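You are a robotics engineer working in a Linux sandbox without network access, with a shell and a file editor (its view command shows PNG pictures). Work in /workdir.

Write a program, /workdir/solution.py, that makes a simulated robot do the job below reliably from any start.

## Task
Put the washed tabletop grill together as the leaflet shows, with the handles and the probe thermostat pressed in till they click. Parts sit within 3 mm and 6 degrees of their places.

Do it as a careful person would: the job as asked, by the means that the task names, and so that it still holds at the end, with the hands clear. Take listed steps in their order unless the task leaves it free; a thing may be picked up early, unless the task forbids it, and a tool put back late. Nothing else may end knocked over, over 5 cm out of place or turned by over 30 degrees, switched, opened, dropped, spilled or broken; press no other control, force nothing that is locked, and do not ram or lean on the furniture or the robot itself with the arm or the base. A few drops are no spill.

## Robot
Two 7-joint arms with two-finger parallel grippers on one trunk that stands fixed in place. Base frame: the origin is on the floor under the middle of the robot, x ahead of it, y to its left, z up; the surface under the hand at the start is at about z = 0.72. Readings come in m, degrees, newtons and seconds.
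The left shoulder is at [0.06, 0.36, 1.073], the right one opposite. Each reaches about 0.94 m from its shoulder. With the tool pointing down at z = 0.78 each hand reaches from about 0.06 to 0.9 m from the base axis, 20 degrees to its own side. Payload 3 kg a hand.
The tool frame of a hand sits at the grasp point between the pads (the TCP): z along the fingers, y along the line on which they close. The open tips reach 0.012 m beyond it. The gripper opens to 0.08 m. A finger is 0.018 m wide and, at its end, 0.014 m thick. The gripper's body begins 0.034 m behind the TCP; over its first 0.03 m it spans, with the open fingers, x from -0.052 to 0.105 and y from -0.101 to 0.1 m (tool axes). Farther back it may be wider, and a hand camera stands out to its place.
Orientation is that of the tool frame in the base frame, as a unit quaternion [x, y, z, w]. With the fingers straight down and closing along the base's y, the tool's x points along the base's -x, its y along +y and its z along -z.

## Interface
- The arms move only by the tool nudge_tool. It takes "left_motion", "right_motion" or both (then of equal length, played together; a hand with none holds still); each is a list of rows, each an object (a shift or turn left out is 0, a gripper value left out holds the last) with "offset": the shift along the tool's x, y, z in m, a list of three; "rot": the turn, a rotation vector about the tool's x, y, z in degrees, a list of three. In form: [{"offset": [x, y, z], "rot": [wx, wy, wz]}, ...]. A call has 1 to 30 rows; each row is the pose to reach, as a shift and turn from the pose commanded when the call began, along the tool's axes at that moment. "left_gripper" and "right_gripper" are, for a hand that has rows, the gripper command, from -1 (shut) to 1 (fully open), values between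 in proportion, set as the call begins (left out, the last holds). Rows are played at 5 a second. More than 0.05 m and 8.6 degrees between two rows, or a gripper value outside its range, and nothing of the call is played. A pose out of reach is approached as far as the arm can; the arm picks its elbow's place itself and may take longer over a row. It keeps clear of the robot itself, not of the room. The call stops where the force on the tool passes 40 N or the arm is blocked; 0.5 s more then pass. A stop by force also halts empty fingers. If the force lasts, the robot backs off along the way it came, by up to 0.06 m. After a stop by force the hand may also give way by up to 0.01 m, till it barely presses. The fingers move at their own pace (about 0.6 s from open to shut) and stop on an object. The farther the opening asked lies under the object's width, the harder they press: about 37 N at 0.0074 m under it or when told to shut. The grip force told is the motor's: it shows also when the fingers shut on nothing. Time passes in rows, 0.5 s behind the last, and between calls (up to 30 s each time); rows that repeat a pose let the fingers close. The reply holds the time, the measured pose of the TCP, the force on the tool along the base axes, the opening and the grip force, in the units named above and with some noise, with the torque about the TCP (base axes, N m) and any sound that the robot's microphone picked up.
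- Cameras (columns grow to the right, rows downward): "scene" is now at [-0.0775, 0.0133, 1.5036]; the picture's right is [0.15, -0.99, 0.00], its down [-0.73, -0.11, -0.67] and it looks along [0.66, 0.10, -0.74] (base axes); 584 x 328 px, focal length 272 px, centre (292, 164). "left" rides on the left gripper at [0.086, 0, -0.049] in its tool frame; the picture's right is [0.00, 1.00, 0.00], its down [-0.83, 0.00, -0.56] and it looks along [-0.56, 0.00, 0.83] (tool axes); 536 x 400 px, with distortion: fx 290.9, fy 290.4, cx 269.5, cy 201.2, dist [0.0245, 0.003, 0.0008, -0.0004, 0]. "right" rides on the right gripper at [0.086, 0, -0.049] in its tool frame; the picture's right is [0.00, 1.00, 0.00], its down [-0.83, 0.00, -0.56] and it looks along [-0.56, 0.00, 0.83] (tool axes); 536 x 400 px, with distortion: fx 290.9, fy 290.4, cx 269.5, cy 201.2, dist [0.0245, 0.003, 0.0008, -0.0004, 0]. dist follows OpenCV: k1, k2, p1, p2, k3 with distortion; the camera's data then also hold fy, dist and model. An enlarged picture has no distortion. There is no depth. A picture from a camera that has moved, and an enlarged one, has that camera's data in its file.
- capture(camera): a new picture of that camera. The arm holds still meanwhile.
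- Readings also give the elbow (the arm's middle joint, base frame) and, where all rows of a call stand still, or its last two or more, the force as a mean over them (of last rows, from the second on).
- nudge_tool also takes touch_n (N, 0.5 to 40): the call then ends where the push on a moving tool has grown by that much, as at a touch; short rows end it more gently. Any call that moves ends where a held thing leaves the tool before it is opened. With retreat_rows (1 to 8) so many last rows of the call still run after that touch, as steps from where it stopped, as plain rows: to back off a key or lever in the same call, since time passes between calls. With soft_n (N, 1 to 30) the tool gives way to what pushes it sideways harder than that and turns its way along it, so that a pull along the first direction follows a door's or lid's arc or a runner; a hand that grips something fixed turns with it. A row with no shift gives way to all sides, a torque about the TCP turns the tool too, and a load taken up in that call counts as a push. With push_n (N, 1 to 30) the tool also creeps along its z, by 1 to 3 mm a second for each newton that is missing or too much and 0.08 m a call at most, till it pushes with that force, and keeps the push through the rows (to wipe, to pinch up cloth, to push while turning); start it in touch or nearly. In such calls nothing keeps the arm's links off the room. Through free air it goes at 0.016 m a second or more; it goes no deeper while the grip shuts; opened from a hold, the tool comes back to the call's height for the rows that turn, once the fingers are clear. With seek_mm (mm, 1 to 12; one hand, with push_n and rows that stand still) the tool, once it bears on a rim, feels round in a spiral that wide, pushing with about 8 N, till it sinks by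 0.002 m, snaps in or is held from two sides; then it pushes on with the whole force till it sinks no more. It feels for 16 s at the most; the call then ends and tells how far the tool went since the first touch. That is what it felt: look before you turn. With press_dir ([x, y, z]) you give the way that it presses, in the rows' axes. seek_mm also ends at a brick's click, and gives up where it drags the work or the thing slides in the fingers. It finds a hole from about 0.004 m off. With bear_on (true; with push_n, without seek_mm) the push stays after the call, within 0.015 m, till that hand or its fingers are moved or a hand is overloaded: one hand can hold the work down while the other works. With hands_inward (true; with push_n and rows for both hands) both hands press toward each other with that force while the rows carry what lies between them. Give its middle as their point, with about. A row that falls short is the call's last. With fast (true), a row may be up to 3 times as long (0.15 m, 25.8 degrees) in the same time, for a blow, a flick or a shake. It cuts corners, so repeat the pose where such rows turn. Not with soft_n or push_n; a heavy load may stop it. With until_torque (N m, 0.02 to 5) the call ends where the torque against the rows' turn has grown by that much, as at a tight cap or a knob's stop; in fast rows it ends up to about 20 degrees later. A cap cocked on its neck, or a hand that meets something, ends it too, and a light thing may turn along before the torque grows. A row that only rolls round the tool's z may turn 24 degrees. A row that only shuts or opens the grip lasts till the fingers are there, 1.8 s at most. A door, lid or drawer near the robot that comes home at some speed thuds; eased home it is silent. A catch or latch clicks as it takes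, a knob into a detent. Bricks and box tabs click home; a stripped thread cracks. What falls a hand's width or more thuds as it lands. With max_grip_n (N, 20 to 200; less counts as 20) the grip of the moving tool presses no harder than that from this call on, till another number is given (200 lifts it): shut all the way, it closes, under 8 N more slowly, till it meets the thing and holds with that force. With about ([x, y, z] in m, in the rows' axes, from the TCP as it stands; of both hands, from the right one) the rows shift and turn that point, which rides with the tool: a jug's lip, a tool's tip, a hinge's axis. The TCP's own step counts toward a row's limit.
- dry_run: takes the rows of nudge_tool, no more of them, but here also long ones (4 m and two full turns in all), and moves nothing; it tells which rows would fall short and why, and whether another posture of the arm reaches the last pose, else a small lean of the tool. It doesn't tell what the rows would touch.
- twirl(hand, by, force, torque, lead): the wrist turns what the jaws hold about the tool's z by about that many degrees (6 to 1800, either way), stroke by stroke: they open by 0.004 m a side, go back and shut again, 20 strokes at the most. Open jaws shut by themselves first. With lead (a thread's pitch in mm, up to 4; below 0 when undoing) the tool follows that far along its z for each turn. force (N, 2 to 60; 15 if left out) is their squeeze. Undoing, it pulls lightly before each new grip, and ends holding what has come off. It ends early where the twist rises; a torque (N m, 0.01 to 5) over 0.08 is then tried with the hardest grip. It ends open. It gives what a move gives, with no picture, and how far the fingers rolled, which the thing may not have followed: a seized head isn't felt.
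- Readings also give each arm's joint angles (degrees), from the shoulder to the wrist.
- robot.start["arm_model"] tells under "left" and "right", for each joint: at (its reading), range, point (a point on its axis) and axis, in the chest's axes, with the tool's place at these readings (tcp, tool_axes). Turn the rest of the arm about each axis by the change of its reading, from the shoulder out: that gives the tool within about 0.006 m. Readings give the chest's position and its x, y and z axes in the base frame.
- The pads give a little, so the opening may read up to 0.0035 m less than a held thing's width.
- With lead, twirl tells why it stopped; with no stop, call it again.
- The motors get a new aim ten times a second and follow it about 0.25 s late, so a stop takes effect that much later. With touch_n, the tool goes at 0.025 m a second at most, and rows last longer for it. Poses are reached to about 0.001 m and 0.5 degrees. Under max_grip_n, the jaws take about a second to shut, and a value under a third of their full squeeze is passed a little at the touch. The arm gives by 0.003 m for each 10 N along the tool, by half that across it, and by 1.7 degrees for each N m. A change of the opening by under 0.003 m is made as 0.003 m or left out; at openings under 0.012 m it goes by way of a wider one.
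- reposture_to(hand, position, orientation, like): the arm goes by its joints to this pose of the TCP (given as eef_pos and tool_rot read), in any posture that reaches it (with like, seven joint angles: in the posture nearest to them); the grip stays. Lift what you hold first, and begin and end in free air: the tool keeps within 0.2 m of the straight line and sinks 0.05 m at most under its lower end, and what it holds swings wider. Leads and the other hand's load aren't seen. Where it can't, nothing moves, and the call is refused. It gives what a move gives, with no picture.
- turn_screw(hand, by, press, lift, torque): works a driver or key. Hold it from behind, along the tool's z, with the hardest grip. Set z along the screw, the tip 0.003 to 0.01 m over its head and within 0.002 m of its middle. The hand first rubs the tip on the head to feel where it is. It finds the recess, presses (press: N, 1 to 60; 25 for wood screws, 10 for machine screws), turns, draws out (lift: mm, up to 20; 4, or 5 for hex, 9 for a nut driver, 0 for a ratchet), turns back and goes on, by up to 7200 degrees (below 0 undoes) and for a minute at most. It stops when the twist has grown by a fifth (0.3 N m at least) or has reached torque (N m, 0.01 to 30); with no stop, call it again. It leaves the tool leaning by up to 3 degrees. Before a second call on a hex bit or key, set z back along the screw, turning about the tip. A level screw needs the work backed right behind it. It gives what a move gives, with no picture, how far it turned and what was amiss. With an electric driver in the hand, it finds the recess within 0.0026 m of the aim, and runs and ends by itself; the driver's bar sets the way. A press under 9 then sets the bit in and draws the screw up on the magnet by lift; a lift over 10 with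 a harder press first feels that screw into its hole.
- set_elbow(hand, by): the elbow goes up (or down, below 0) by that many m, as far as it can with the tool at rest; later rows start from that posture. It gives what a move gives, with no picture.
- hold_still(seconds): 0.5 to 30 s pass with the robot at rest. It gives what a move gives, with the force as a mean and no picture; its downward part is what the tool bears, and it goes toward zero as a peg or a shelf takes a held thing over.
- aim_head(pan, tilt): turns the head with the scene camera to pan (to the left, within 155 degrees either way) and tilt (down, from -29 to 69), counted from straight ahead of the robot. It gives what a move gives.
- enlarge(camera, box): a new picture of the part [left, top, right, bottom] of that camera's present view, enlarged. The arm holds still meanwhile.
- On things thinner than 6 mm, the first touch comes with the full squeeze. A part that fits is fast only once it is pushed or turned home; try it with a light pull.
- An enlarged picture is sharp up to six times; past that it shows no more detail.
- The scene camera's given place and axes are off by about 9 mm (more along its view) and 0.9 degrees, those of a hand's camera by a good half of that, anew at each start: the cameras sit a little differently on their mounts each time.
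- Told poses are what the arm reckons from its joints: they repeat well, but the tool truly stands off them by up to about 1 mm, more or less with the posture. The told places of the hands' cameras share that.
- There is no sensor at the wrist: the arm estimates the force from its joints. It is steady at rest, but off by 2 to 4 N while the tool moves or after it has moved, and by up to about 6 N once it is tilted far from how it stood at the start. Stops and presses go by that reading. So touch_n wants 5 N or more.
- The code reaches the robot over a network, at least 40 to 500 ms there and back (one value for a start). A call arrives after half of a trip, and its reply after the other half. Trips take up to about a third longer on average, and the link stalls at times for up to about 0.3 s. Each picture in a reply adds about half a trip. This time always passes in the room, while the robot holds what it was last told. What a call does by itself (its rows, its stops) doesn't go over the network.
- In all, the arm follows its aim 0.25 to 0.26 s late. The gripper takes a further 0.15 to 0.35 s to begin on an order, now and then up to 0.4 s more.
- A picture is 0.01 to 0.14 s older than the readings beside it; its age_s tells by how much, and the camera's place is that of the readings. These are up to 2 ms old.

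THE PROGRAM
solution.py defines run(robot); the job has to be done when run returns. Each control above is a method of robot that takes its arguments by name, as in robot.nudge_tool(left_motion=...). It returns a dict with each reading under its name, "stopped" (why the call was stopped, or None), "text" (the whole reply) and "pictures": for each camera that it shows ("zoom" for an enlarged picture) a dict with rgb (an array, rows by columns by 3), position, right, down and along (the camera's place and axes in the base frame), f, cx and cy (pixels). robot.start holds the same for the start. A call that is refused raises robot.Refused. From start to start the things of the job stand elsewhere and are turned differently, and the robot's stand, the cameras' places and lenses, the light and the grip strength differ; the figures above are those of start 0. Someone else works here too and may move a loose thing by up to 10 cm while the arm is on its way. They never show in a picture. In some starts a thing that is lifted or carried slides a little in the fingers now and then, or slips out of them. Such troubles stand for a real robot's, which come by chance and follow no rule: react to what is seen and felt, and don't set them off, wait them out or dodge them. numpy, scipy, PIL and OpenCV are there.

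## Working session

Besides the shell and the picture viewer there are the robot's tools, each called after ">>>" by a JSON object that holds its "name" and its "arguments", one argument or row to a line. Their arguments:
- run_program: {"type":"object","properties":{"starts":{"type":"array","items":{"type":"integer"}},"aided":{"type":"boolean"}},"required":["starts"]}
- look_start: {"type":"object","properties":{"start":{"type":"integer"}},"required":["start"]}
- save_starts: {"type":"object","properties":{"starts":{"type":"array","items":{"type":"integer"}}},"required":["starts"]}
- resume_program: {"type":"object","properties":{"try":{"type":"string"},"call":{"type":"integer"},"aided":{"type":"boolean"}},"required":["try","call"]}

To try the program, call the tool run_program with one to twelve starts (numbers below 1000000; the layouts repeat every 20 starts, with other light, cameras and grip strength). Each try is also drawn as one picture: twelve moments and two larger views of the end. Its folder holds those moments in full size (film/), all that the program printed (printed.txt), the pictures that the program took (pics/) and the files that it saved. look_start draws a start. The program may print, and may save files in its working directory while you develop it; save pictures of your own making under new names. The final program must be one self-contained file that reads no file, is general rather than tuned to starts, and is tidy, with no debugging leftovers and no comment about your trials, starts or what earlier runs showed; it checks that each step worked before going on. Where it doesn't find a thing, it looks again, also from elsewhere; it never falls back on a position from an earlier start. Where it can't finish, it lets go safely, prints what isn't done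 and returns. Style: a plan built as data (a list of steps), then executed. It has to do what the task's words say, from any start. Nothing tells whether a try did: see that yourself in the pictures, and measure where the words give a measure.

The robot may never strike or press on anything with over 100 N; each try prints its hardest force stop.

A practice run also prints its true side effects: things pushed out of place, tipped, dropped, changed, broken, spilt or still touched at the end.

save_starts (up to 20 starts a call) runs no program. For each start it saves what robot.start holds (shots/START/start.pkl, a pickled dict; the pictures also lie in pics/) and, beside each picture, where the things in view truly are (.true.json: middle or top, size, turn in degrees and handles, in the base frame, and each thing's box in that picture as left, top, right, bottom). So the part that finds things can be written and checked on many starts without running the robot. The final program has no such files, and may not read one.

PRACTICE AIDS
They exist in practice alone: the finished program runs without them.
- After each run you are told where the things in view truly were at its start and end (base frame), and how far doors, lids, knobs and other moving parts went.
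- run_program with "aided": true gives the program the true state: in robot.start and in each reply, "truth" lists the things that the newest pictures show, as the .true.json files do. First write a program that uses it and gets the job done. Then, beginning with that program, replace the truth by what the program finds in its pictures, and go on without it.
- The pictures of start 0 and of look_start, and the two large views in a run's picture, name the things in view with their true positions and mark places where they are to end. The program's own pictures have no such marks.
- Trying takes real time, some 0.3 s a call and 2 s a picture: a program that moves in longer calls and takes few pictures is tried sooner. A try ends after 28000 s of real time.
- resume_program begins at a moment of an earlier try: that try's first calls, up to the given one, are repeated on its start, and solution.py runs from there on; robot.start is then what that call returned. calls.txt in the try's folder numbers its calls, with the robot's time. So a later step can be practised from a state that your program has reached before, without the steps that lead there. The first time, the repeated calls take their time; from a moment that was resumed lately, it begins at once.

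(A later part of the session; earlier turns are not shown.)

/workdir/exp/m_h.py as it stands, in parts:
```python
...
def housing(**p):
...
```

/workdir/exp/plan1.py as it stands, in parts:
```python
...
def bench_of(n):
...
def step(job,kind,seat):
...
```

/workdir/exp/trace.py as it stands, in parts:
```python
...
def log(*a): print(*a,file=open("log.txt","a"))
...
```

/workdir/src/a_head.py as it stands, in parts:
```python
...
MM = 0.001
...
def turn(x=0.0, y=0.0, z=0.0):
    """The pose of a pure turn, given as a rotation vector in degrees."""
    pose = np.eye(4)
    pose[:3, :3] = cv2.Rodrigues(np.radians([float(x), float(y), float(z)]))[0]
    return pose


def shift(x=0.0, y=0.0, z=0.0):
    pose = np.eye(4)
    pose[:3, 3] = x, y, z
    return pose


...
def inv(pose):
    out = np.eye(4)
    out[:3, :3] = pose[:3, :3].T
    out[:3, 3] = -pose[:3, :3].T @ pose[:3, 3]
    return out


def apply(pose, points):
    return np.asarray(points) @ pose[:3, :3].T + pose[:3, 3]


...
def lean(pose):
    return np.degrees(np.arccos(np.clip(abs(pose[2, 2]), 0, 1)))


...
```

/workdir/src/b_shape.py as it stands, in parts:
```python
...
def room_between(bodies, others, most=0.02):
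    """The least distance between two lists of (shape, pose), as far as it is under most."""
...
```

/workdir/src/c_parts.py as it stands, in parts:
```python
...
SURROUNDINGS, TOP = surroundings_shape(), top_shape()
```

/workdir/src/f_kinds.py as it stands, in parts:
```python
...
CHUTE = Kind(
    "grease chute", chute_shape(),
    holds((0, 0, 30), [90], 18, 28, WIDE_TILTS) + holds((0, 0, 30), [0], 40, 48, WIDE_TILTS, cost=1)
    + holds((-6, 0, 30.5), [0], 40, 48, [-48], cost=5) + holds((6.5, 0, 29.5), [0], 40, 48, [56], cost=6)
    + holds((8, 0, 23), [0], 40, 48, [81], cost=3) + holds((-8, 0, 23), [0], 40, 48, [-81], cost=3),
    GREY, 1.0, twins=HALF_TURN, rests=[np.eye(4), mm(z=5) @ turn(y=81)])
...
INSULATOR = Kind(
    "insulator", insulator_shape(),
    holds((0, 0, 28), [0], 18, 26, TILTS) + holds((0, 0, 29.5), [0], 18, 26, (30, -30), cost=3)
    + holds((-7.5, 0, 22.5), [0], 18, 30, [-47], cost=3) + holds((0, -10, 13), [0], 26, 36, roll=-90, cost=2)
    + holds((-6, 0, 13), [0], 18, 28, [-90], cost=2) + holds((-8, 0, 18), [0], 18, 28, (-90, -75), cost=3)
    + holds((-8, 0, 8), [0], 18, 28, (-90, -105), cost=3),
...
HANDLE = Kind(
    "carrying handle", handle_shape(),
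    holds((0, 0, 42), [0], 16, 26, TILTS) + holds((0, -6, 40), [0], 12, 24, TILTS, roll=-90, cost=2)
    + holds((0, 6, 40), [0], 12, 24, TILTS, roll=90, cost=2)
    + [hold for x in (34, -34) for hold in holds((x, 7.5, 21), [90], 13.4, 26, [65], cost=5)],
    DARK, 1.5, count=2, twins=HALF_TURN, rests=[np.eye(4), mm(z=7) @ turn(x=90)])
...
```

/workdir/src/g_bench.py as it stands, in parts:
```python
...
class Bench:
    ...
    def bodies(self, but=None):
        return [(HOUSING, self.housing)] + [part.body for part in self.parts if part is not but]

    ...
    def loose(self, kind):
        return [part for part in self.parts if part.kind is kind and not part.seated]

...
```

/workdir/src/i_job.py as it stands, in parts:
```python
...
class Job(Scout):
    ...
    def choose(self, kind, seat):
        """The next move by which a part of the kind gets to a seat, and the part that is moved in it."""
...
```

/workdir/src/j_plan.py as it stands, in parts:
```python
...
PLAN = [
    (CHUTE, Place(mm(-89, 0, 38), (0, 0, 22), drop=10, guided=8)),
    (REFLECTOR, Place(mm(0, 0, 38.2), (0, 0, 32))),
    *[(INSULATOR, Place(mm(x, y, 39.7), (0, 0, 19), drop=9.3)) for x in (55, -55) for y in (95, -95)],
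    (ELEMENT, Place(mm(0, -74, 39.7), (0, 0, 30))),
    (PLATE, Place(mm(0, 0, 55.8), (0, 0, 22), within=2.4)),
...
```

```bash
cd /workdir; sed -n 30,80p exp/plan1.py; cat > exp/mc.py <<'E'
# Monte Carlo: a loose part moved by up to 10 cm; can the planner bring it to its seat?
from exp.plan1 import *
def seat_before(job,i):
    B=job.bench
    for kind,seat in PLAN[:i]:
        p=B.loose(kind)[0]
        if kind in(CHUTE,INSULATOR,HANDLE) and lean(p.pose)<20: B.holders.append(p.body)
        p.pose,p.place,p.seated=B.housing@seat.pose,seat,True
def moved(n,i,seed):
    rng=np.random.default_rng(seed); job=bench_of(n); seat_before(job,i); B=job.bench; kind,seat=PLAN[i]; p=B.loose(kind)[0]; p0=p.pose
    for _ in range(200):
        a=rng.uniform(0,6.28); r=rng.uniform(.03,.1); here=shift(*p.middle) if _==0 else here
        p.pose=shift(r*np.cos(a),r*np.sin(a))@here@turn(z=rng.uniform(-30,30))@inv(here)@p0
        m=apply(inv(B.table),p.middle)
        if room_between([p.body],B.bodies(p)+B.holders+[(SURROUNDINGS,B.table)])>8*MM and -.19<m[0]<.22 and abs(m[1])<.57: return job,p
    return None,None
if __name__=='__main__':
  for i in eval(sys.argv[1]):
    bad=[];tot=0;t=time.time()
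    for n in eval(sys.argv[2]):
        for seed in range(int(sys.argv[3])):
            job,p=moved(n,i,seed+100*n)
            if job is None: continue
            at=apply(inv(job.bench.table),p.middle)*1000; tot+=1
            for q in job.bench.loose(PLAN[i][0]):
                if q is not p: q.seated=True
            s=step(job,*PLAN[i])
            if 'FAIL' in s:
                job,p=moved(n,i,seed+100*n); job.bench.misses.append((p.kind,p.middle,None,None))
                for q in job.bench.loose(PLAN[i][0]):
                    if q is not p: q.seated=True
                try: job.choose(*PLAN[i])
                except Trouble: bad.append('%d/%d(%.0f,%.0f)'%(n,seed,*at[:2]))
    print(PLAN[i][0].name,len(bad),'of',tot,'%.0fs'%(time.time()-t),' '.join(bad),flush=True)
E
export OMP_NUM_THREADS=1; (timeout 1700 ./py exp/mc.py "[14,15,13,6]" "range(20)" 4 > tmp/mc1.txt 2>&1 &) ; (timeout 1700 sh -c './py exp/plan1.py "range(20)"; ./py exp/mc.py "[0,1,7]" "range(20)" 3' > tmp/mc2.txt 2>&1 &); sleep 20; cat tmp/mc1.txt tmp/mc2.txt
```

```text
        part.pose=B.housing@m.place.pose@m.place_twin
        if m.place is seat: break
    part.pose=B.housing@seat.pose; part.seated=True
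    return '+'.join(s)
def one(n):
    job=bench_of(n); s='%2d'%n; t0=time.time()
    for kind,seat in PLAN: s+=' %s:%s'%(kind.name.split()[-1][:3],step(job,kind,seat) if job.bench.loose(kind) else 'none')
    return s+' %.0fs'%(time.time()-t0)
if __name__=='__main__':
    from multiprocessing import Pool
    for r in Pool(2).imap(one,eval(sys.argv[1])): print(r)
def why(n,k):
    job=bench_of(n); B=job.bench
    for kind,seat in PLAN[:k]: step(job,kind,seat)
    kind,seat=PLAN[k]; explain(job,sorted(B.loose(kind),key=lambda p:p.pose[0,3])[0],seat)
def explain(job,part,seat):
    B=job.bench; kind=part.kind
    print('==',kind.name,(part.pose[:3,3]-B.housing[:3,3])*1000,heading(part.pose))
    for nm,pose,slacks in(('pick',part.pose,kind.slack),('place',mm(z=seat.drop)@B.housing@seat.pose,[0])):
        for arm in job.arms:
            s=''
            for i,h in enumerate(kind.holds):
                o=[(arm.strain(pose@t@h.pose@turn(x=sl))+abs(sl)/4,pose@t@h.pose@turn(x=sl)) for t in kind.twins for sl in slacks if (pose@t@h.pose)[2,2]<-.55]
                if not o: continue
                c,tool=min(o,key=lambda x:x[0])
                names=[('hous',(HOUSING,B.housing)),('surr',(SURROUNDINGS,B.table))]+[(p.kind.name[-5:],p.body) for p in B.parts if p is not part]
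                r=min((room_between([(sh,tool)],[b])*1000,hn+'/'+nm2) for nm2,b in names for hn,sh in(('f',finger_shape(h.opening)),('p',PALM)))
                s+=' %d:%.0f,%.0f%s'%(i,c,r[0],r[1] if r[0]<2 else '')
                if np.isinf(c) and len(kind.holds)<4: s+=str(arm.solve(tool))
            print('  ',nm,arm.name[0],s)
def from_state(f):
    st=pickle.load(open(f,'rb')); n=int(f.split('start')[1].split('/')[0]); rb=Rb(); rb.start=pickle.load(open(f'shots/{n%20}/start.pkl','rb')); job=Job(rb)
    K={k.name:k for k,_ in PLAN}; B=job.bench=Bench(st['table']); B.housing=st['housing']
    B.parts=[Part(K[n],p,None if i is None else PLAN[i][1],s) for n,p,s,i in st['parts']]; B.holders=[(K[n].shape,p) for n,p in st['holders']]
    job.find=lambda k:None
    return job
```

>>> {"name": "run_program", "arguments": {
  "starts": [61,71,62,63,67,74,65,60,64,73,79,70],
  "aided": true
}}

```text
start 61: the program ran to its end; ended at 1257 s after 411 calls; force stops 0; side effects: none; picture: runs/019_start61/film.png
truly, at the start (base frame, m): grill housing middle [0.615, 0.165, 0.751], turned -90.0 degrees; cooking plate middle [0.528, 0.498, 0.739], turned -85.0 degrees; heat reflector middle [0.706, 0.515, 0.735], turned -85.0 degrees; insulator middle [0.634, -0.043, 0.739], turned 171.0 degrees; insulator middle [0.614, -0.094, 0.739], turned -85.0 degrees; insulator middle [0.628, -0.151, 0.739], turned -52.0 degrees; insulator middle [0.621, -0.179, 0.739], turned -85.0 degrees; heating element middle [0.753, -0.125, 0.737], turned -85.0 degrees; grease chute middle [0.625, -0.228, 0.739], turned -85.0 degrees; grease cup middle [0.547, -0.171, 0.739], turned -172.0 degrees; bun warmer middle [0.645, -0.281, 0.736], turned 5.0 degrees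; long splash guard middle [0.792, 0.138, 0.759], turned -91.0 degrees; sloped splash guard middle [0.767, 0.139, 0.759], turned -91.0 degrees; sloped splash guard middle [0.742, 0.139, 0.759], turned -91.0 degrees; carrying handle middle [0.668, -0.078, 0.751], turned 5.0 degrees; carrying handle middle [0.677, -0.188, 0.751], turned 5.0 degrees
truly, at the end (base frame, m): grill housing middle [0.615, 0.165, 0.751], turned -90.0 degrees; cooking plate middle [0.528, 0.498, 0.739], turned -85.0 degrees; heat reflector middle [0.706, 0.515, 0.735], turned -85.0 degrees; insulator middle [0.634, -0.043, 0.739], turned 171.0 degrees; insulator middle [0.614, -0.094, 0.739], turned -85.0 degrees; insulator middle [0.628, -0.151, 0.739], turned -52.0 degrees; insulator middle [0.621, -0.179, 0.739], turned -85.0 degrees; heating element middle [0.753, -0.125, 0.737], turned -85.0 degrees; grease chute middle [0.625, -0.228, 0.739], turned -85.0 degrees; grease cup middle [0.547, -0.171, 0.739], turned -172.0 degrees; bun warmer middle [0.645, -0.281, 0.736], turned 5.0 degrees; long splash guard middle [0.673, 0.164, 0.783], turned 90.0 degrees; sloped splash guard middle [0.621, 0.292, 0.799], turned 0.0 degrees; sloped splash guard middle [0.62, 0.039, 0.799], turned 0.0 degrees; carrying handle middle [0.668, -0.078, 0.751], turned 5.0 degrees; carrying handle middle [0.677, -0.188, 0.751], turned 5.0 degrees
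EXC Refused('DEV time limit')

start 71: the program ran to its end; ended at 1432 s after 473 calls; force stops 0; side effects: none; picture: runs/019_start71/film.png
truly, at the start (base frame, m): grill housing middle [0.665, 0.115, 0.751], turned -90.0 degrees; cooking plate middle [0.593, 0.535, 0.739], turned -111.0 degrees; heat reflector middle [0.786, 0.436, 0.735], turned -95.0 degrees; insulator middle [0.697, -0.113, 0.739], turned 45.0 degrees; insulator middle [0.746, -0.074, 0.733], turned 20.0 degrees; insulator middle [0.679, -0.195, 0.739], turned -89.0 degrees; insulator middle [0.68, -0.238, 0.739], turned -89.0 degrees; heating element middle [0.815, -0.193, 0.737], turned -89.0 degrees; grease chute middle [0.68, -0.287, 0.739], turned -89.0 degrees; grease cup middle [0.584, -0.235, 0.739], turned -89.0 degrees; bun warmer middle [0.696, -0.341, 0.736], turned 1.0 degrees; long splash guard middle [0.861, 0.061, 0.759], turned -96.0 degrees; sloped splash guard middle [0.836, 0.064, 0.759], turned -96.0 degrees; sloped splash guard middle [0.811, 0.066, 0.759], turned -96.0 degrees; carrying handle middle [0.734, -0.14, 0.751], turned 1.0 degrees; carrying handle middle [0.735, -0.25, 0.751], turned 1.0 degrees
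truly, at the end (base frame, m): grill housing middle [0.665, 0.115, 0.751], turned -90.0 degrees; cooking plate middle [0.593, 0.535, 0.739], turned -111.0 degrees; heat reflector middle [0.786, 0.436, 0.735], turned -95.0 degrees; insulator middle [0.697, -0.113, 0.739], turned 45.0 degrees; insulator middle [0.746, -0.074, 0.733], turned 20.0 degrees; insulator middle [0.679, -0.195, 0.739], turned -89.0 degrees; insulator middle [0.68, -0.238, 0.739], turned -89.0 degrees; heating element middle [0.815, -0.193, 0.737], turned -89.0 degrees; grease chute middle [0.68, -0.287, 0.739], turned -89.0 degrees; grease cup middle [0.584, -0.235, 0.739], turned -89.0 degrees; bun warmer middle [0.696, -0.341, 0.736], turned 1.0 degrees; long splash guard middle [0.757, 0.114, 0.799], turned 90.0 degrees; sloped splash guard middle [0.669, -0.012, 0.799], turned 0.0 degrees; sloped splash guard middle [0.671, 0.242, 0.799], turned 0.0 degrees; carrying handle middle [0.734, -0.14, 0.751], turned 1.0 degrees; carrying handle middle [0.735, -0.25, 0.751], turned 1.0 degrees

start 62: the program ran to its end; ended at 1506 s after 664 calls; force stops 0; side effects: none; picture: runs/019_start62/film.png
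truly, at the start (base frame, m): grill housing middle [0.665, 0.265, 0.751], turned -90.0 degrees; cooking plate middle [0.589, 0.616, 0.739], turned -84.0 degrees; heat reflector middle [0.767, 0.634, 0.735], turned -84.0 degrees; insulator middle [0.65, 0.05, 0.739], turned -90.0 degrees; insulator middle [0.65, 0.007, 0.739], turned -90.0 degrees; insulator middle [0.594, 0.088, 0.728], turned 3.0 degrees; insulator middle [0.65, -0.079, 0.739], turned -90.0 degrees; heating element middle [0.813, -0.054, 0.737], turned 74.0 degrees; grease chute middle [0.65, -0.128, 0.739], turned -90.0 degrees; grease cup middle [0.554, -0.075, 0.739], turned -90.0 degrees; bun warmer middle [0.68, -0.228, 0.733], turned 173.0 degrees; long splash guard middle [0.855, 0.24, 0.759], turned -96.0 degrees; sloped splash guard middle [0.83, 0.243, 0.759], turned -96.0 degrees; sloped splash guard middle [0.805, 0.245, 0.759], turned -96.0 degrees; carrying handle middle [0.705, 0.018, 0.751], turned 0.0 degrees; carrying handle middle [0.705, -0.092, 0.751], turned 0.0 degrees
truly, at the end (base frame, m): grill housing middle [0.665, 0.265, 0.751], turned -90.0 degrees; cooking plate middle [0.589, 0.616, 0.739], turned -84.0 degrees; heat reflector middle [0.767, 0.634, 0.735], turned -84.0 degrees; insulator middle [0.65, 0.05, 0.739], turned -90.0 degrees; insulator middle [0.594, 0.088, 0.728], turned 3.0 degrees; insulator middle [0.65, -0.079, 0.739], turned -90.0 degrees; heating element middle [0.813, -0.054, 0.737], turned 74.0 degrees; grease chute middle [0.65, -0.128, 0.739], turned -90.0 degrees; grease cup middle [0.554, -0.075, 0.739], turned -90.0 degrees; bun warmer middle [0.68, -0.228, 0.733], turned 173.0 degrees; long splash guard middle [0.756, 0.265, 0.799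], turned -90.0 degrees; sloped splash guard middle [0.67, 0.392, 0.799], turned 0.0 degrees; sloped splash guard middle [0.671, 0.134, 0.799], turned 0.0 degrees; carrying handle middle [0.705, 0.018, 0.751], turned 0.0 degrees; carrying handle middle [0.705, -0.092, 0.751], turned 0.0 degrees; probe thermostat middle [0.558, 0.03, 0.743], turned -90.0 degrees
EXC Refused('DEV time limit')

start 63: the program ran to its end; ended at 1112 s after 349 calls; force stops 0; side effects: none; picture: runs/019_start63/film.png
truly, at the start (base frame, m): grill housing middle [0.615, 0.115, 0.751], turned -90.0 degrees; cooking plate middle [0.519, 0.454, 0.739], turned -84.0 degrees; heat reflector middle [0.705, 0.498, 0.735], turned 84.0 degrees; insulator middle [0.695, -0.191, 0.739], turned -42.0 degrees; insulator middle [0.553, -0.222, 0.739], turned -91.0 degrees; insulator middle [0.614, -0.104, 0.739], turned 158.0 degrees; insulator middle [0.6, -0.229, 0.739], turned -90.0 degrees; heating element middle [0.791, -0.18, 0.734], turned -96.0 degrees; grease chute middle [0.6, -0.278, 0.739], turned -90.0 degrees; grease cup middle [0.481, -0.237, 0.739], turned -5.0 degrees; bun warmer middle [0.587, -0.401, 0.733], turned -19.0 degrees; long splash guard middle [0.807, 0.081, 0.759], turned -94.0 degrees; sloped splash guard middle [0.782, 0.083, 0.759], turned -94.0 degrees; sloped splash guard middle [0.757, 0.084, 0.759], turned -94.0 degrees; carrying handle middle [0.655, -0.132, 0.751], turned 0.0 degrees; carrying handle middle [0.655, -0.242, 0.751], turned 0.0 degrees
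truly, at the end (base frame, m): grill housing middle [0.615, 0.115, 0.751], turned -90.0 degrees; cooking plate middle [0.519, 0.454, 0.739], turned -84.0 degrees; heat reflector middle [0.705, 0.498, 0.735], turned 84.0 degrees; insulator middle [0.695, -0.191, 0.739], turned -42.0 degrees; insulator middle [0.553, -0.222, 0.739], turned -91.0 degrees; insulator middle [0.614, -0.104, 0.739], turned 158.0 degrees; insulator middle [0.6, -0.229, 0.739], turned -90.0 degrees; heating element middle [0.791, -0.18, 0.734], turned -96.0 degrees; grease chute middle [0.6, -0.278, 0.739], turned -90.0 degrees; grease cup middle [0.481, -0.237, 0.739], turned -5.0 degrees; bun warmer middle [0.587, -0.401, 0.733], turned -19.0 degrees; long splash guard middle [0.706, 0.115, 0.799], turned -90.0 degrees; sloped splash guard middle [0.62, 0.241, 0.799], turned 0.0 degrees; sloped splash guard middle [0.62, -0.013, 0.799], turned 0.0 degrees; carrying handle middle [0.655, -0.132, 0.751], turned 0.0 degrees; carrying handle middle [0.655, -0.242, 0.751], turned 0.0 degrees

start 67: the program ran to its end; ended at 718 s after 416 calls; force stops 0; side effects: none; picture: runs/019_start67/film.png
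truly, at the start (base frame, m): grill housing middle [0.565, 0.165, 0.751], turned -90.0 degrees; cooking plate middle [0.493, 0.541, 0.739], turned -92.0 degrees; heat reflector middle [0.66, 0.564, 0.735], turned -93.0 degrees; insulator middle [0.569, -0.038, 0.739], turned 21.0 degrees; insulator middle [0.538, -0.18, 0.739], turned 22.0 degrees; insulator middle [0.55, -0.136, 0.739], turned -90.0 degrees; insulator middle [0.533, -0.041, 0.739], turned 37.0 degrees; heating element middle [0.686, -0.136, 0.737], turned -90.0 degrees; grease chute middle [0.432, 0.006, 0.733], turned 68.0 degrees; grease cup middle [0.454, -0.175, 0.739], turned -90.0 degrees; bun warmer middle [0.565, -0.282, 0.736], turned 0.0 degrees; long splash guard middle [0.764, 0.161, 0.759], turned -93.0 degrees; sloped splash guard middle [0.739, 0.163, 0.759], turned -93.0 degrees; sloped splash guard middle [0.714, 0.164, 0.759], turned -93.0 degrees; carrying handle middle [0.605, -0.082, 0.751], turned 0.0 degrees; carrying handle middle [0.605, -0.192, 0.751], turned 0.0 degrees
truly, at the end (base frame, m): grill housing middle [0.565, 0.165, 0.751], turned -90.0 degrees; cooking plate middle [0.493, 0.541, 0.739], turned -92.0 degrees; heat reflector middle [0.66, 0.564, 0.735], turned -93.0 degrees; insulator middle [0.569, -0.038, 0.739], turned 21.0 degrees; insulator middle [0.538, -0.18, 0.739], turned 22.0 degrees; insulator middle [0.55, -0.136, 0.739], turned -90.0 degrees; insulator middle [0.533, -0.041, 0.739], turned 37.0 degrees; heating element middle [0.686, -0.136, 0.737], turned -90.0 degrees; grease chute middle [0.432, 0.006, 0.733], turned 68.0 degrees; grease cup middle [0.454, -0.175, 0.739], turned -90.0 degrees; bun warmer middle [0.565, -0.282, 0.736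], turned 0.0 degrees; long splash guard middle [0.655, 0.166, 0.799], turned 90.0 degrees; sloped splash guard middle [0.569, 0.292, 0.799], turned 0.0 degrees; sloped splash guard middle [0.569, 0.038, 0.799], turned 0.0 degrees; carrying handle middle [0.605, -0.082, 0.751], turned 0.0 degrees; carrying handle middle [0.605, -0.192, 0.751], turned 0.0 degrees

start 74: the program ran to its end; ended at 1514 s after 570 calls; force stops 0; side effects: none; picture: runs/019_start74/film.png
truly, at the start (base frame, m): grill housing middle [0.665, 0.115, 0.751], turned -90.0 degrees; cooking plate middle [0.618, 0.492, 0.739], turned -90.0 degrees; heat reflector middle [0.797, 0.492, 0.735], turned -90.0 degrees; insulator middle [0.591, -0.071, 0.733], turned -86.0 degrees; insulator middle [0.65, -0.143, 0.739], turned -90.0 degrees; insulator middle [0.609, -0.308, 0.739], turned -169.0 degrees; insulator middle [0.724, -0.313, 0.739], turned -69.0 degrees; heating element middle [0.786, -0.186, 0.737], turned -90.0 degrees; grease chute middle [0.54, -0.307, 0.739], turned -136.0 degrees; grease cup middle [0.554, -0.225, 0.739], turned -90.0 degrees; bun warmer middle [0.671, -0.379, 0.733], turned -176.0 degrees; long splash guard middle [0.863, 0.122, 0.759], turned -90.0 degrees; sloped splash guard middle [0.838, 0.122, 0.759], turned -90.0 degrees; sloped splash guard middle [0.813, 0.122, 0.759], turned -90.0 degrees; carrying handle middle [0.705, -0.132, 0.751], turned 0.0 degrees; carrying handle middle [0.705, -0.242, 0.751], turned 0.0 degrees
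truly, at the end (base frame, m): grill housing middle [0.774, 0.157, 0.761], turned -66.0 degrees; cooking plate middle [0.618, 0.492, 0.739], turned -90.0 degrees; heat reflector middle [0.797, 0.492, 0.735], turned -90.0 degrees; insulator middle [0.591, -0.071, 0.733], turned -86.0 degrees; insulator middle [0.65, -0.143, 0.739], turned -90.0 degrees; insulator middle [0.609, -0.308, 0.739], turned -169.0 degrees; insulator middle [0.724, -0.313, 0.739], turned -69.0 degrees; heating element middle [0.786, -0.186, 0.737], turned -90.0 degrees; grease chute middle [0.54, -0.307, 0.739], turned -136.0 degrees; grease cup middle [0.554, -0.225, 0.739], turned -90.0 degrees; bun warmer middle [0.671, -0.379, 0.733], turned -176.0 degrees; long splash guard middle [0.881, 0.068, 0.853], turned -155.0 degrees; sloped splash guard middle [0.723, 0.281, 0.801], turned 24.0 degrees; sloped splash guard middle [0.827, 0.044, 0.816], turned 24.0 degrees; carrying handle middle [0.705, -0.132, 0.751], turned 0.0 degrees; carrying handle middle [0.705, -0.242, 0.751], turned 0.0 degrees
EXC Refused('DEV time limit')

start 65: the program ran to its end; ended at 1331 s after 521 calls; force stops 2, the hardest at 40 N; side effects: none; picture: runs/019_start65/film.png
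truly, at the start (base frame, m): grill housing middle [0.515, 0.065, 0.751], turned -90.0 degrees; cooking plate middle [0.435, 0.406, 0.739], turned -86.0 degrees; heat reflector middle [0.649, 0.468, 0.735], turned -86.0 degrees; insulator middle [0.483, -0.137, 0.739], turned 88.0 degrees; insulator middle [0.512, -0.194, 0.739], turned -172.0 degrees; insulator middle [0.5, -0.236, 0.739], turned -90.0 degrees; insulator middle [0.5, -0.279, 0.739], turned -90.0 degrees; heating element middle [0.68, -0.376, 0.734], turned 92.0 degrees; grease chute middle [0.513, -0.323, 0.739], turned 85.0 degrees; grease cup middle [0.406, -0.282, 0.739], turned -130.0 degrees; bun warmer middle [0.47, -0.439, 0.733], turned 18.0 degrees; long splash guard middle [0.698, 0.068, 0.759], turned -89.0 degrees; sloped splash guard middle [0.673, 0.067, 0.759], turned -89.0 degrees; sloped splash guard middle [0.648, 0.066, 0.759], turned -89.0 degrees; carrying handle middle [0.555, -0.182, 0.751], turned 0.0 degrees; carrying handle middle [0.555, -0.292, 0.751], turned 0.0 degrees
truly, at the end (base frame, m): grill housing middle [0.515, 0.065, 0.751], turned -90.0 degrees; cooking plate middle [0.435, 0.406, 0.739], turned -86.0 degrees; heat reflector middle [0.649, 0.468, 0.735], turned -86.0 degrees; insulator middle [0.483, -0.137, 0.739], turned 88.0 degrees; insulator middle [0.512, -0.194, 0.739], turned -172.0 degrees; insulator middle [0.5, -0.236, 0.739], turned -90.0 degrees; insulator middle [0.5, -0.279, 0.739], turned -90.0 degrees; heating element middle [0.68, -0.376, 0.734], turned 92.0 degrees; grease chute middle [0.513, -0.323, 0.739], turned 85.0 degrees; grease cup middle [0.406, -0.282, 0.739], turned -130.0 degrees; bun warmer middle [0.47, -0.439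, 0.733], turned 18.0 degrees; long splash guard middle [0.575, 0.065, 0.783], turned -89.0 degrees; sloped splash guard middle [0.52, 0.197, 0.799], turned 0.0 degrees; sloped splash guard middle [0.52, -0.061, 0.799], turned 0.0 degrees; carrying handle middle [0.555, -0.182, 0.751], turned 0.0 degrees; carrying handle middle [0.555, -0.292, 0.751], turned 0.0 degrees
EXC Refused('DEV time limit')

start 60: the program ran to its end; ended at 822 s after 487 calls; force stops 0; side effects: none; picture: runs/019_start60/film.png
truly, at the start (base frame, m): grill housing middle [0.615, 0.265, 0.751], turned -90.0 degrees; cooking plate middle [0.516, 0.624, 0.739], turned -91.0 degrees; heat reflector middle [0.695, 0.62, 0.735], turned -91.0 degrees; insulator middle [0.482, 0.105, 0.733], turned -153.0 degrees; insulator middle [0.6, 0.007, 0.739], turned -90.0 degrees; insulator middle [0.6, -0.036, 0.739], turned -90.0 degrees; insulator middle [0.6, -0.079, 0.739], turned -90.0 degrees; heating element middle [0.736, -0.035, 0.737], turned -90.0 degrees; grease chute middle [0.6, -0.128, 0.739], turned -90.0 degrees; grease cup middle [0.505, -0.075, 0.739], turned -90.0 degrees; bun warmer middle [0.685, -0.242, 0.733], turned 174.0 degrees; long splash guard middle [0.802, 0.27, 0.759], turned -96.0 degrees; sloped splash guard middle [0.777, 0.272, 0.759], turned -96.0 degrees; sloped splash guard middle [0.752, 0.274, 0.759], turned -96.0 degrees; carrying handle middle [0.655, 0.018, 0.751], turned 0.0 degrees; carrying handle middle [0.655, -0.092, 0.751], turned 0.0 degrees
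truly, at the end (base frame, m): grill housing middle [0.615, 0.265, 0.751], turned -90.0 degrees; cooking plate middle [0.516, 0.624, 0.739], turned -91.0 degrees; heat reflector middle [0.695, 0.62, 0.735], turned -91.0 degrees; insulator middle [0.482, 0.105, 0.733], turned -153.0 degrees; insulator middle [0.6, 0.007, 0.739], turned -90.0 degrees; insulator middle [0.6, -0.036, 0.739], turned -90.0 degrees; insulator middle [0.6, -0.079, 0.739], turned -90.0 degrees; heating element middle [0.736, -0.035, 0.737], turned -90.0 degrees; grease chute middle [0.6, -0.128, 0.739], turned -90.0 degrees; grease cup middle [0.505, -0.075, 0.739], turned -90.0 degrees; bun warmer middle [0.685, -0.242, 0.733], turned 174.0 degrees; long splash guard middle [0.703, 0.264, 0.799], turned -90.0 degrees; sloped splash guard middle [0.621, 0.391, 0.799], turned 0.0 degrees; sloped splash guard middle [0.62, 0.138, 0.799], turned 0.0 degrees; carrying handle middle [0.655, 0.018, 0.751], turned 0.0 degrees; carrying handle middle [0.655, -0.092, 0.751], turned 0.0 degrees

start 64: the program ran to its end; ended at 1491 s after 538 calls; force stops 1, the hardest at 42 N; side effects: none; picture: runs/019_start64/film.png
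truly, at the start (base frame, m): grill housing middle [0.565, 0.115, 0.751], turned -90.0 degrees; cooking plate middle [0.495, 0.505, 0.739], turned -108.0 degrees; heat reflector middle [0.665, 0.449, 0.735], turned -108.0 degrees; insulator middle [0.545, -0.112, 0.739], turned -87.0 degrees; insulator middle [0.643, -0.066, 0.728], turned -10.0 degrees; insulator middle [0.55, -0.197, 0.739], turned -87.0 degrees; insulator middle [0.552, -0.24, 0.739], turned -87.0 degrees; heating element middle [0.685, -0.189, 0.737], turned -87.0 degrees; grease chute middle [0.555, -0.289, 0.739], turned -87.0 degrees; grease cup middle [0.433, -0.249, 0.739], turned 15.0 degrees; bun warmer middle [0.573, -0.342, 0.736], turned 3.0 degrees; long splash guard middle [0.766, 0.077, 0.759], turned -91.0 degrees; sloped splash guard middle [0.741, 0.078, 0.759], turned -91.0 degrees; sloped splash guard middle [0.716, 0.078, 0.759], turned -91.0 degrees; carrying handle middle [0.602, -0.14, 0.751], turned 3.0 degrees; carrying handle middle [0.608, -0.25, 0.751], turned 3.0 degrees
truly, at the end (base frame, m): grill housing middle [0.565, 0.115, 0.751], turned -90.0 degrees; cooking plate middle [0.495, 0.505, 0.739], turned -108.0 degrees; heat reflector middle [0.665, 0.449, 0.735], turned -108.0 degrees; insulator middle [0.545, -0.112, 0.739], turned -87.0 degrees; insulator middle [0.643, -0.066, 0.728], turned -10.0 degrees; insulator middle [0.55, -0.197, 0.739], turned -87.0 degrees; insulator middle [0.552, -0.24, 0.739], turned -87.0 degrees; heating element middle [0.685, -0.189, 0.737], turned -87.0 degrees; grease chute middle [0.555, -0.289, 0.739], turned -87.0 degrees; grease cup middle [0.433, -0.249, 0.739], turned 15.0 degrees; bun warmer middle [0.573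, -0.342, 0.736], turned 3.0 degrees; long splash guard middle [0.656, 0.115, 0.799], turned -90.0 degrees; sloped splash guard middle [0.571, 0.241, 0.799], turned 0.0 degrees; sloped splash guard middle [0.569, -0.012, 0.799], turned 0.0 degrees; carrying handle middle [0.602, -0.14, 0.751], turned 3.0 degrees; carrying handle middle [0.608, -0.25, 0.751], turned 3.0 degrees
EXC Refused('DEV time limit')

start 73: the program ran to its end; ended at 1530 s after 625 calls; force stops 0; side effects: none; picture: runs/019_start73/film.png
truly, at the start (base frame, m): grill housing middle [0.515, 0.215, 0.751], turned -90.0 degrees; cooking plate middle [0.39, 0.621, 0.738], turned 84.0 degrees; heat reflector middle [0.626, 0.54, 0.735], turned -79.0 degrees; insulator middle [0.457, -0.206, 0.739], turned -45.0 degrees; insulator middle [0.515, -0.014, 0.739], turned -145.0 degrees; insulator middle [0.415, -0.196, 0.739], turned 72.0 degrees; insulator middle [0.606, -0.197, 0.739], turned 167.0 degrees; heating element middle [0.636, -0.086, 0.737], turned -90.0 degrees; grease chute middle [0.527, -0.223, 0.739], turned -58.0 degrees; grease cup middle [0.404, -0.125, 0.739], turned -90.0 degrees; bun warmer middle [0.492, -0.323, 0.73], turned -166.0 degrees; long splash guard middle [0.71, 0.233, 0.759], turned -89.0 degrees; sloped splash guard middle [0.685, 0.232, 0.759], turned -89.0 degrees; sloped splash guard middle [0.66, 0.232, 0.759], turned -89.0 degrees; carrying handle middle [0.555, -0.032, 0.751], turned 0.0 degrees; carrying handle middle [0.555, -0.142, 0.751], turned 0.0 degrees
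truly, at the end (base frame, m): grill housing middle [0.516, 0.215, 0.751], turned -90.0 degrees; cooking plate middle [0.39, 0.621, 0.738], turned 84.0 degrees; heat reflector middle [0.626, 0.54, 0.735], turned -79.0 degrees; insulator middle [0.457, -0.206, 0.739], turned -45.0 degrees; insulator middle [0.515, -0.014, 0.739], turned -145.0 degrees; insulator middle [0.415, -0.196, 0.739], turned 72.0 degrees; insulator middle [0.606, -0.197, 0.739], turned 167.0 degrees; heating element middle [0.636, -0.086, 0.737], turned -90.0 degrees; grease chute middle [0.527, -0.223, 0.739], turned -58.0 degrees; grease cup middle [0.404, -0.125, 0.739], turned -90.0 degrees; bun warmer middle [0.492, -0.323, 0.73], turned -166.0 degrees; long splash guard middle [0.604, 0.215, 0.799], turned -90.0 degrees; sloped splash guard middle [0.522, 0.341, 0.799], turned 0.0 degrees; sloped splash guard middle [0.522, 0.088, 0.799], turned 0.0 degrees; carrying handle middle [0.555, -0.032, 0.751], turned 0.0 degrees; carrying handle middle [0.555, -0.142, 0.751], turned 0.0 degrees
EXC Refused('DEV time limit')

start 79: the program ran to its end; ended at 1724 s after 692 calls; force stops 0; side effects: none; picture: runs/019_start79/film.png
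truly, at the start (base frame, m): grill housing middle [0.665, 0.065, 0.751], turned -90.0 degrees; cooking plate middle [0.581, 0.407, 0.739], turned -83.0 degrees; heat reflector middle [0.758, 0.43, 0.735], turned -83.0 degrees; insulator middle [0.661, -0.151, 0.739], turned -85.0 degrees; insulator middle [0.664, -0.194, 0.739], turned -85.0 degrees; insulator middle [0.604, -0.362, 0.739], turned -36.0 degrees; insulator middle [0.671, -0.28, 0.739], turned -85.0 degrees; heating element middle [0.803, -0.225, 0.737], turned -85.0 degrees; grease chute middle [0.676, -0.328, 0.739], turned -85.0 degrees; grease cup middle [0.575, -0.269, 0.739], turned 13.0 degrees; bun warmer middle [0.739, -0.417, 0.73], turned -170.0 degrees; long splash guard middle [0.866, 0.082, 0.759], turned -89.0 degrees; sloped splash guard middle [0.841, 0.082, 0.759], turned -89.0 degrees; sloped splash guard middle [0.816, 0.081, 0.759], turned -89.0 degrees; carrying handle middle [0.718, -0.178, 0.751], turned 5.0 degrees; carrying handle middle [0.727, -0.288, 0.751], turned 5.0 degrees
truly, at the end (base frame, m): grill housing middle [0.666, 0.065, 0.751], turned -90.0 degrees; cooking plate middle [0.581, 0.407, 0.739], turned -83.0 degrees; heat reflector middle [0.758, 0.43, 0.735], turned -83.0 degrees; insulator middle [0.661, -0.151, 0.739], turned -85.0 degrees; insulator middle [0.664, -0.194, 0.739], turned -85.0 degrees; insulator middle [0.604, -0.362, 0.739], turned -36.0 degrees; insulator middle [0.671, -0.28, 0.739], turned -85.0 degrees; heating element middle [0.803, -0.225, 0.737], turned -85.0 degrees; grease chute middle [0.676, -0.328, 0.739], turned -85.0 degrees; grease cup middle [0.575, -0.269, 0.739], turned 13.0 degrees; bun warmer middle [0.739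, -0.417, 0.73], turned -170.0 degrees; long splash guard middle [0.8, 0.083, 0.736], turned -89.0 degrees; sloped splash guard middle [0.671, 0.196, 0.799], turned 0.0 degrees; sloped splash guard middle [0.672, -0.062, 0.799], turned 0.0 degrees; carrying handle middle [0.718, -0.178, 0.751], turned 5.0 degrees; carrying handle middle [0.727, -0.288, 0.751], turned 5.0 degrees
EXC Trouble('no long splash guard is to be found')

start 70: the program ran to its end; ended at 661 s after 252 calls; force stops 0; side effects: none; picture: runs/019_start70/film.png
truly, at the start (base frame, m): grill housing middle [0.665, 0.165, 0.751], turned -90.0 degrees; cooking plate middle [0.595, 0.54, 0.739], turned -90.0 degrees; heat reflector middle [0.774, 0.539, 0.735], turned -90.0 degrees; insulator middle [0.65, -0.05, 0.739], turned -90.0 degrees; insulator middle [0.65, -0.093, 0.739], turned -90.0 degrees; insulator middle [0.665, -0.136, 0.739], turned -14.0 degrees; insulator middle [0.65, -0.179, 0.739], turned -90.0 degrees; heating element middle [0.832, -0.197, 0.734], turned -175.0 degrees; grease chute middle [0.65, -0.228, 0.739], turned -90.0 degrees; grease cup middle [0.533, -0.177, 0.739], turned 132.0 degrees; bun warmer middle [0.698, -0.337, 0.733], turned 156.0 degrees; long splash guard middle [0.861, 0.119, 0.759], turned -90.0 degrees; sloped splash guard middle [0.836, 0.119, 0.759], turned -90.0 degrees; sloped splash guard middle [0.811, 0.119, 0.759], turned -90.0 degrees; carrying handle middle [0.705, -0.082, 0.751], turned 0.0 degrees; carrying handle middle [0.705, -0.192, 0.751], turned 0.0 degrees
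truly, at the end (base frame, m): grill housing middle [0.665, 0.165, 0.751], turned -90.0 degrees; cooking plate middle [0.595, 0.54, 0.739], turned -90.0 degrees; heat reflector middle [0.774, 0.539, 0.735], turned -90.0 degrees; insulator middle [0.65, -0.05, 0.739], turned -90.0 degrees; insulator middle [0.65, -0.093, 0.739], turned -90.0 degrees; insulator middle [0.665, -0.136, 0.739], turned -14.0 degrees; insulator middle [0.65, -0.179, 0.739], turned -90.0 degrees; heating element middle [0.832, -0.197, 0.734], turned -175.0 degrees; grease chute middle [0.65, -0.228, 0.739], turned -90.0 degrees; grease cup middle [0.533, -0.177, 0.739], turned 132.0 degrees; bun warmer middle [0.698, -0.337, 0.733], turned 156.0 degrees; long splash guard middle [0.755, 0.164, 0.799], turned -90.0 degrees; sloped splash guard middle [0.669, 0.293, 0.799], turned 0.0 degrees; sloped splash guard middle [0.67, 0.038, 0.799], turned 0.0 degrees; carrying handle middle [0.705, -0.082, 0.751], turned 0.0 degrees; carrying handle middle [0.705, -0.192, 0.751], turned 0.0 degrees
EXC Trouble('the right hand could not go on (stopped in row 3 (right hand): the arm was blocked; the commanded pose is now the measured one)')
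```

```bash
cd /workdir; for d in runs/019_*; do echo "${d##*start} n=$(grep -c ^RESULT $d/log.txt) pecks=$(grep -c 'INSERT False' $d/log.txt) $(grep TROUBLE $d/log.txt | head -4 | sed 's/ TROUBLE//; s/splash guard//; s/Lost(.the//; s/Trouble(.the//' | cut -c1-75 | tr '\n' ';')"; done; cat tmp/mc1.txt; cut -c1-250 tmp/mc2.txt
```

```text
60 n=16 pecks=0   long  is not free to be grasped') call 112;
61 n=6 pecks=0   long  is not free to be grasped') call 117;  sloped  is not where it was') call 217;(choose)  sloped  cannot be brought to its place by either hand') call 226;  sloped  cannot be made out in the fingers') call 293;
62 n=16 pecks=0   sloped  is not where it was') call 461;  sloped  did not come between the fingers as it should') call 499;  sloped  did not come between the fingers as it should') call 542;(choose)  sloped  cannot be brought to its place by either hand') call 576;
63 n=7 pecks=0   sloped  is not where it was') call 194;(choose)  sloped  cannot be brought to its place by either hand') call 202;  sloped  is not where it was') call 233;(choose)  sloped  cannot be brought to its place by either hand') call 269;
64 n=9 pecks=0   long  is not free to be grasped') call 229;  sloped  is not where it was') call 297;  left hand could not go on (stopped in row 4 (left hand): the force on the;  sloped  did not come between the fingers as it should') call 393;
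65 n=4 pecks=8   long  is not where it was') call 129;  sloped  is not where it was') call 212;(choose)  sloped  cannot be brought to its place by either hand') call 220;(choose)  sloped  cannot be brought to its place by either hand') call 241;
67 n=13 pecks=0   long  is not where it was') call 252;  sloped  is not where it was') call 292;
70 n=4 pecks=0   sloped  slipped out of the fingers') call 148;(choose)  sloped  cannot be brought to its place by either hand') call 157;  sloped  is not where it was') call 187;  sloped  did not come between the fingers as it should') call 232;
71 n=7 pecks=0   sloped  slipped out of the fingers') call 42;  long  is not where it was') call 123;  sloped  is not where it was') call 246;  sloped  is not where it was') call 294;
73 n=14 pecks=0   long  is not free to be grasped') call 117;  sloped  is not where it was') call 452;(choose)  sloped  cannot be brought to its place by either hand') call 460;  sloped  is not where it was') call 512;
74 n=6 pecks=2   sloped  is not where it was') call 196;(choose)  sloped  cannot be brought to its place by either hand') call 230;  sloped  cannot be made out in the fingers') call 293;  sloped  has turned too far in the fingers') call 355;
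79 n=5 pecks=0   long  is not where it was') call 118;  long  cannot be made out in the fingers') call 202;(choose) Trouble('no long  is to be found') call 376;(choose) Trouble('no long  is to be found') call 537;
Traceback (most recent call last):
  File "/workdir/exp/mc.py", line 22, in <module>
    job,p=moved(n,i,seed+100*n)
          ~~~~~^^^^^^^^^^^^^^^^
  File "/workdir/exp/mc.py", line 10, in moved
    rng=np.random.default_rng(seed); job=bench_of(n); seat_before(job,i); B=job.bench; kind,seat=PLAN[i]; p=B.loose(kind)[0]; p0=p.pose
                                                      ~~~~~~~~~~~^^^^^^^
  File "/workdir/exp/mc.py", line 6, in seat_before
    p=B.loose(kind)[0]
      ~~~~~~~~~~~~~^^^
IndexError: list index out of range
```

```bash
cd /workdir; cat > tmp/r.py <<'E'
import re,glob,collections,numpy as np
R=collections.defaultdict(list)
for f in sorted(glob.glob('runs/019_*/log.txt')):
    for l in open(f):
        m=re.match(r'RESULT (\w+) (-?\d+) (\(.*?\)) m (\[.*?\]) F (\[.*?\]) (.*)',l)
        if not m: continue
        k,y,v,mm,F,t=m.groups(); y=int(y); mm=eval(mm); ts=re.findall(r'(\w+?)_splash_guard\((.*?),(.*?),(.*?)\|(.*?),(.*?)\)',t)
        if k=='long': c=[(float(a)-89,float(e)) for n,a,b,z,d,e in ts if n=='long']; w=-1
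        else: c=[((129-abs(float(b))),float(e)) for n,a,b,z,d,e in ts if n!='long' and abs(float(b)-y)<10]; w=-np.sign(y)
        top=w*(mm[1]-np.radians(mm[3])*66)
        if c: R[k,v].append('%.0f/%.0f:%.1f'%(*c[0],top))
for k in sorted(R): print(k,' '.join(R[k]))
E
python3 tmp/r.py; awk '/^STEP/{n++} n==5' runs/019_start63/log.txt | grep -v 'go<move\|follow_housing\|close_view' | sed 's/  */ /g; s/\[ /[/g' | cut -c1-170 | head -20
```

```text
('long', '(0, 0, 0)') 1/1:1.4 -1/3:-3.8 2/4:-3.9 -1/1:1.3 1/2:-2.5 -2/4:4.6 -1/1:-1.4 0/0:0.4 -2/4:3.8 -2/4:3.8 2/4:-4.1
('long', '(0.3, 2.4, 0.5)') 2/3:3.0 2/3:3.8 3/6:-6.4 2/4:-4.9 2/4:-4.7 3/6:-6.3 2/5:5.2 3/6:6.3 3/6:6.3
('long', '(1, 1.3, 0.5)') 2/2:3.0 1/1:-1.8 2/3:-3.2 1/2:-2.4 1/3:2.7 1/2:-2.7 1/2:-2.1 1/2:2.4
('long', '(1, 2.4, 0.5)') 2/3:3.6 2/3:-3.6 2/3:-3.6 2/2:-3.0 2/4:4.1 3/5:-5.6 3/6:-6.1 2/3:3.3 2/3:-3.0
('long', '(1, 3.2, 0.5)') 2/4:-4.5 2/4:4.5 2/5:-4.9 2/4:-4.2 2/3:3.7 2/3:3.6 2/5:-5.0 3/6:6.5 2/3:-3.8 4/8:-9.4
('long', '(1.8, 2.4, 0.5)') 2/4:4.4 2/4:3.8 2/4:-4.0 2/4:-4.1 2/3:-3.6 1/3:-3.1 2/3:-3.1 2/3:-3.2 2/3:3.4
('slop', '(0, 0, 0)') -2/4:-4.5 -2/4:-4.4 -2/5:-4.9 2/4:3.9 2/5:5.0 2/5:4.9 -1/3:-3.0
('slop', '(0.3, 2.4, 0.5)') 2/4:4.2 1/3:2.9 2/4:3.8 3/6:6.2 2/4:3.8 2/4:4.7 2/4:3.7 2/3:3.0 1/3:3.0 3/6:6.3
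('slop', '(1, 1.3, 0.5)') 1/2:2.4 1/2:1.9 1/2:2.6 3/6:6.1 2/3:3.6 1/2:1.5 3/6:6.3 2/3:3.2 1/2:2.1
('slop', '(1, 2.4, 0.5)') 2/2:2.9 2/4:3.7 2/3:3.3 2/4:3.5 2/4:3.8 2/3:3.1 2/3:3.5
('slop', '(1, 3.2, 0.5)') 3/6:6.0 2/4:3.9 2/4:4.1 1/3:3.4 2/5:4.6 2/4:4.3 2/4:3.7 2/4:4.4
('slop', '(1.8, 2.4, 0.5)') 2/4:4.6 2/3:3.4 2/3:3.5 2/3:3.5 1/3:3.0 2/4:3.8 2/4:4.4 2/4:3.8 2/4:4.2 2/3:3.7
STEP 10 sloped splash guard call 135 t 286 real 525
 TAKE sloped splash guard left hold 0 slack 0 at [5. 129. 44. 0. 0. 0.] to [5. 129. 44. 0. 0. 0.]
 FIT f059_take_guard 0.88/196 moved [-0.4 -0.4 0.2 2.6 -0. -0.1] in housing [4.6 128.6 44.2 2.6 -0. -0.1]
 #139 t300 l go<feel<take n9 {'touch_n': 7} err [-0.1 -0. 0.9 -0.1 -0.1 -0. ] F [1.7 0.3 -0.3] gap 10.7 q [9 29 3 116 -7 35 18] 
 #140 t303 l go<feel<take n8 {'touch_n': 5} err [-0.2 -0.3 -0.4 -0.1 -0.1 -0. ] F [2.1 0.9 0.8] gap 10.7 q 
 #141 t305 l set_gap<take<take n4 g0 err [-0.1 0.3 -0.2 0. 0.6 0. ] F [1.2 3.3 0.8] gap 1.5 q 
 #142 t308 l go<feel<take n9 {'touch_n': 14} err [0.5 -0.5 -0.3 -0. -0.1 -0. ] F [0.3 0.7 -2.1] gap 1.5 q [9 27 3 116 -7 38 17] 
 FIT f062_measure_grip_guard 0.79/259 0.94/127 0.64/131 moved [0.9 0.5 -1.6 0.4 -0.3 0. ] in housing [7.8 137.6 98. 0. -0.8 -19.9]
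 FIT f063_measure_grip_guard 0.78/257 0.93/128 0.62/131 moved [1.1 0.8 -1.6 0.7 -0.4 0.1] in housing [8. 137.8 97.9 0.2 -0.9 -19.9]
 FIT f066_measure_grip_guard 0.88/252 0.96/127 0.79/125 moved [0.2 0.2 -0.2 0.2 0. 0. ] in housing [5.2 129.5 90.9 0.7 0. 0.3]
 FIT f069_measure_grip_guard 0.89/255 0.97/128 0.80/127 moved [0.1 0.2 -0.2 0.2 0.1 0. ] in housing [4.9 128.9 70.1 -0.1 -0. -0.2]
 #158 t333 l go<feel<insert n18 {'touch_n': 8} err [-0.7 0. -5.9 -0.1 0.1 0.1] F [1.6 0.4 -1.1] gap 1.5 q [6 30 5 117 -4 34 13] stopped in row 17 (left hand): TOUCH 
 #159 t335 l go<lean_on_wall<insert n7 err [0. 0.8 0.6 0.4 -0. 0. ] F [1.5 1.2 -0.8] gap 1.5 q 
 INSERT True off [0.8 -1.2 -0.2] clicked False
 #160 t338 l set_gap<let_go<put n4 g10.5 err [0. 0. 0. 0. 0. 0.] F [1.5 1. -0.7] gap 10.5 q 
 FIT f072_verify_guard 0.78/395 0.87/195 0.68/200 moved [0.4 0.5 -0. 5.7 0.1 0. ] in housing [5.4 129.5 44. 5.7 0.1 0. ]
 FIT f073_verify_guard 0.71/395 0.73/191 0.69/204 moved [-1.9 0.5 -0.6 5.7 -0.4 -0.2] in housing [3.1 129.5 43.4 5.7 -0.4 -0.2]
RESULT slop 129 (1, 1.3, 0.5) m [0.4, 0.5, -0.0, 5.7, 0.1, 0.0] F [1.5, 1.2, -0.8] long_splash_guard(90,0,79|-90,2) sloped_splash_guard(5,126,79|0,6) sloped_splash_guard(
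```

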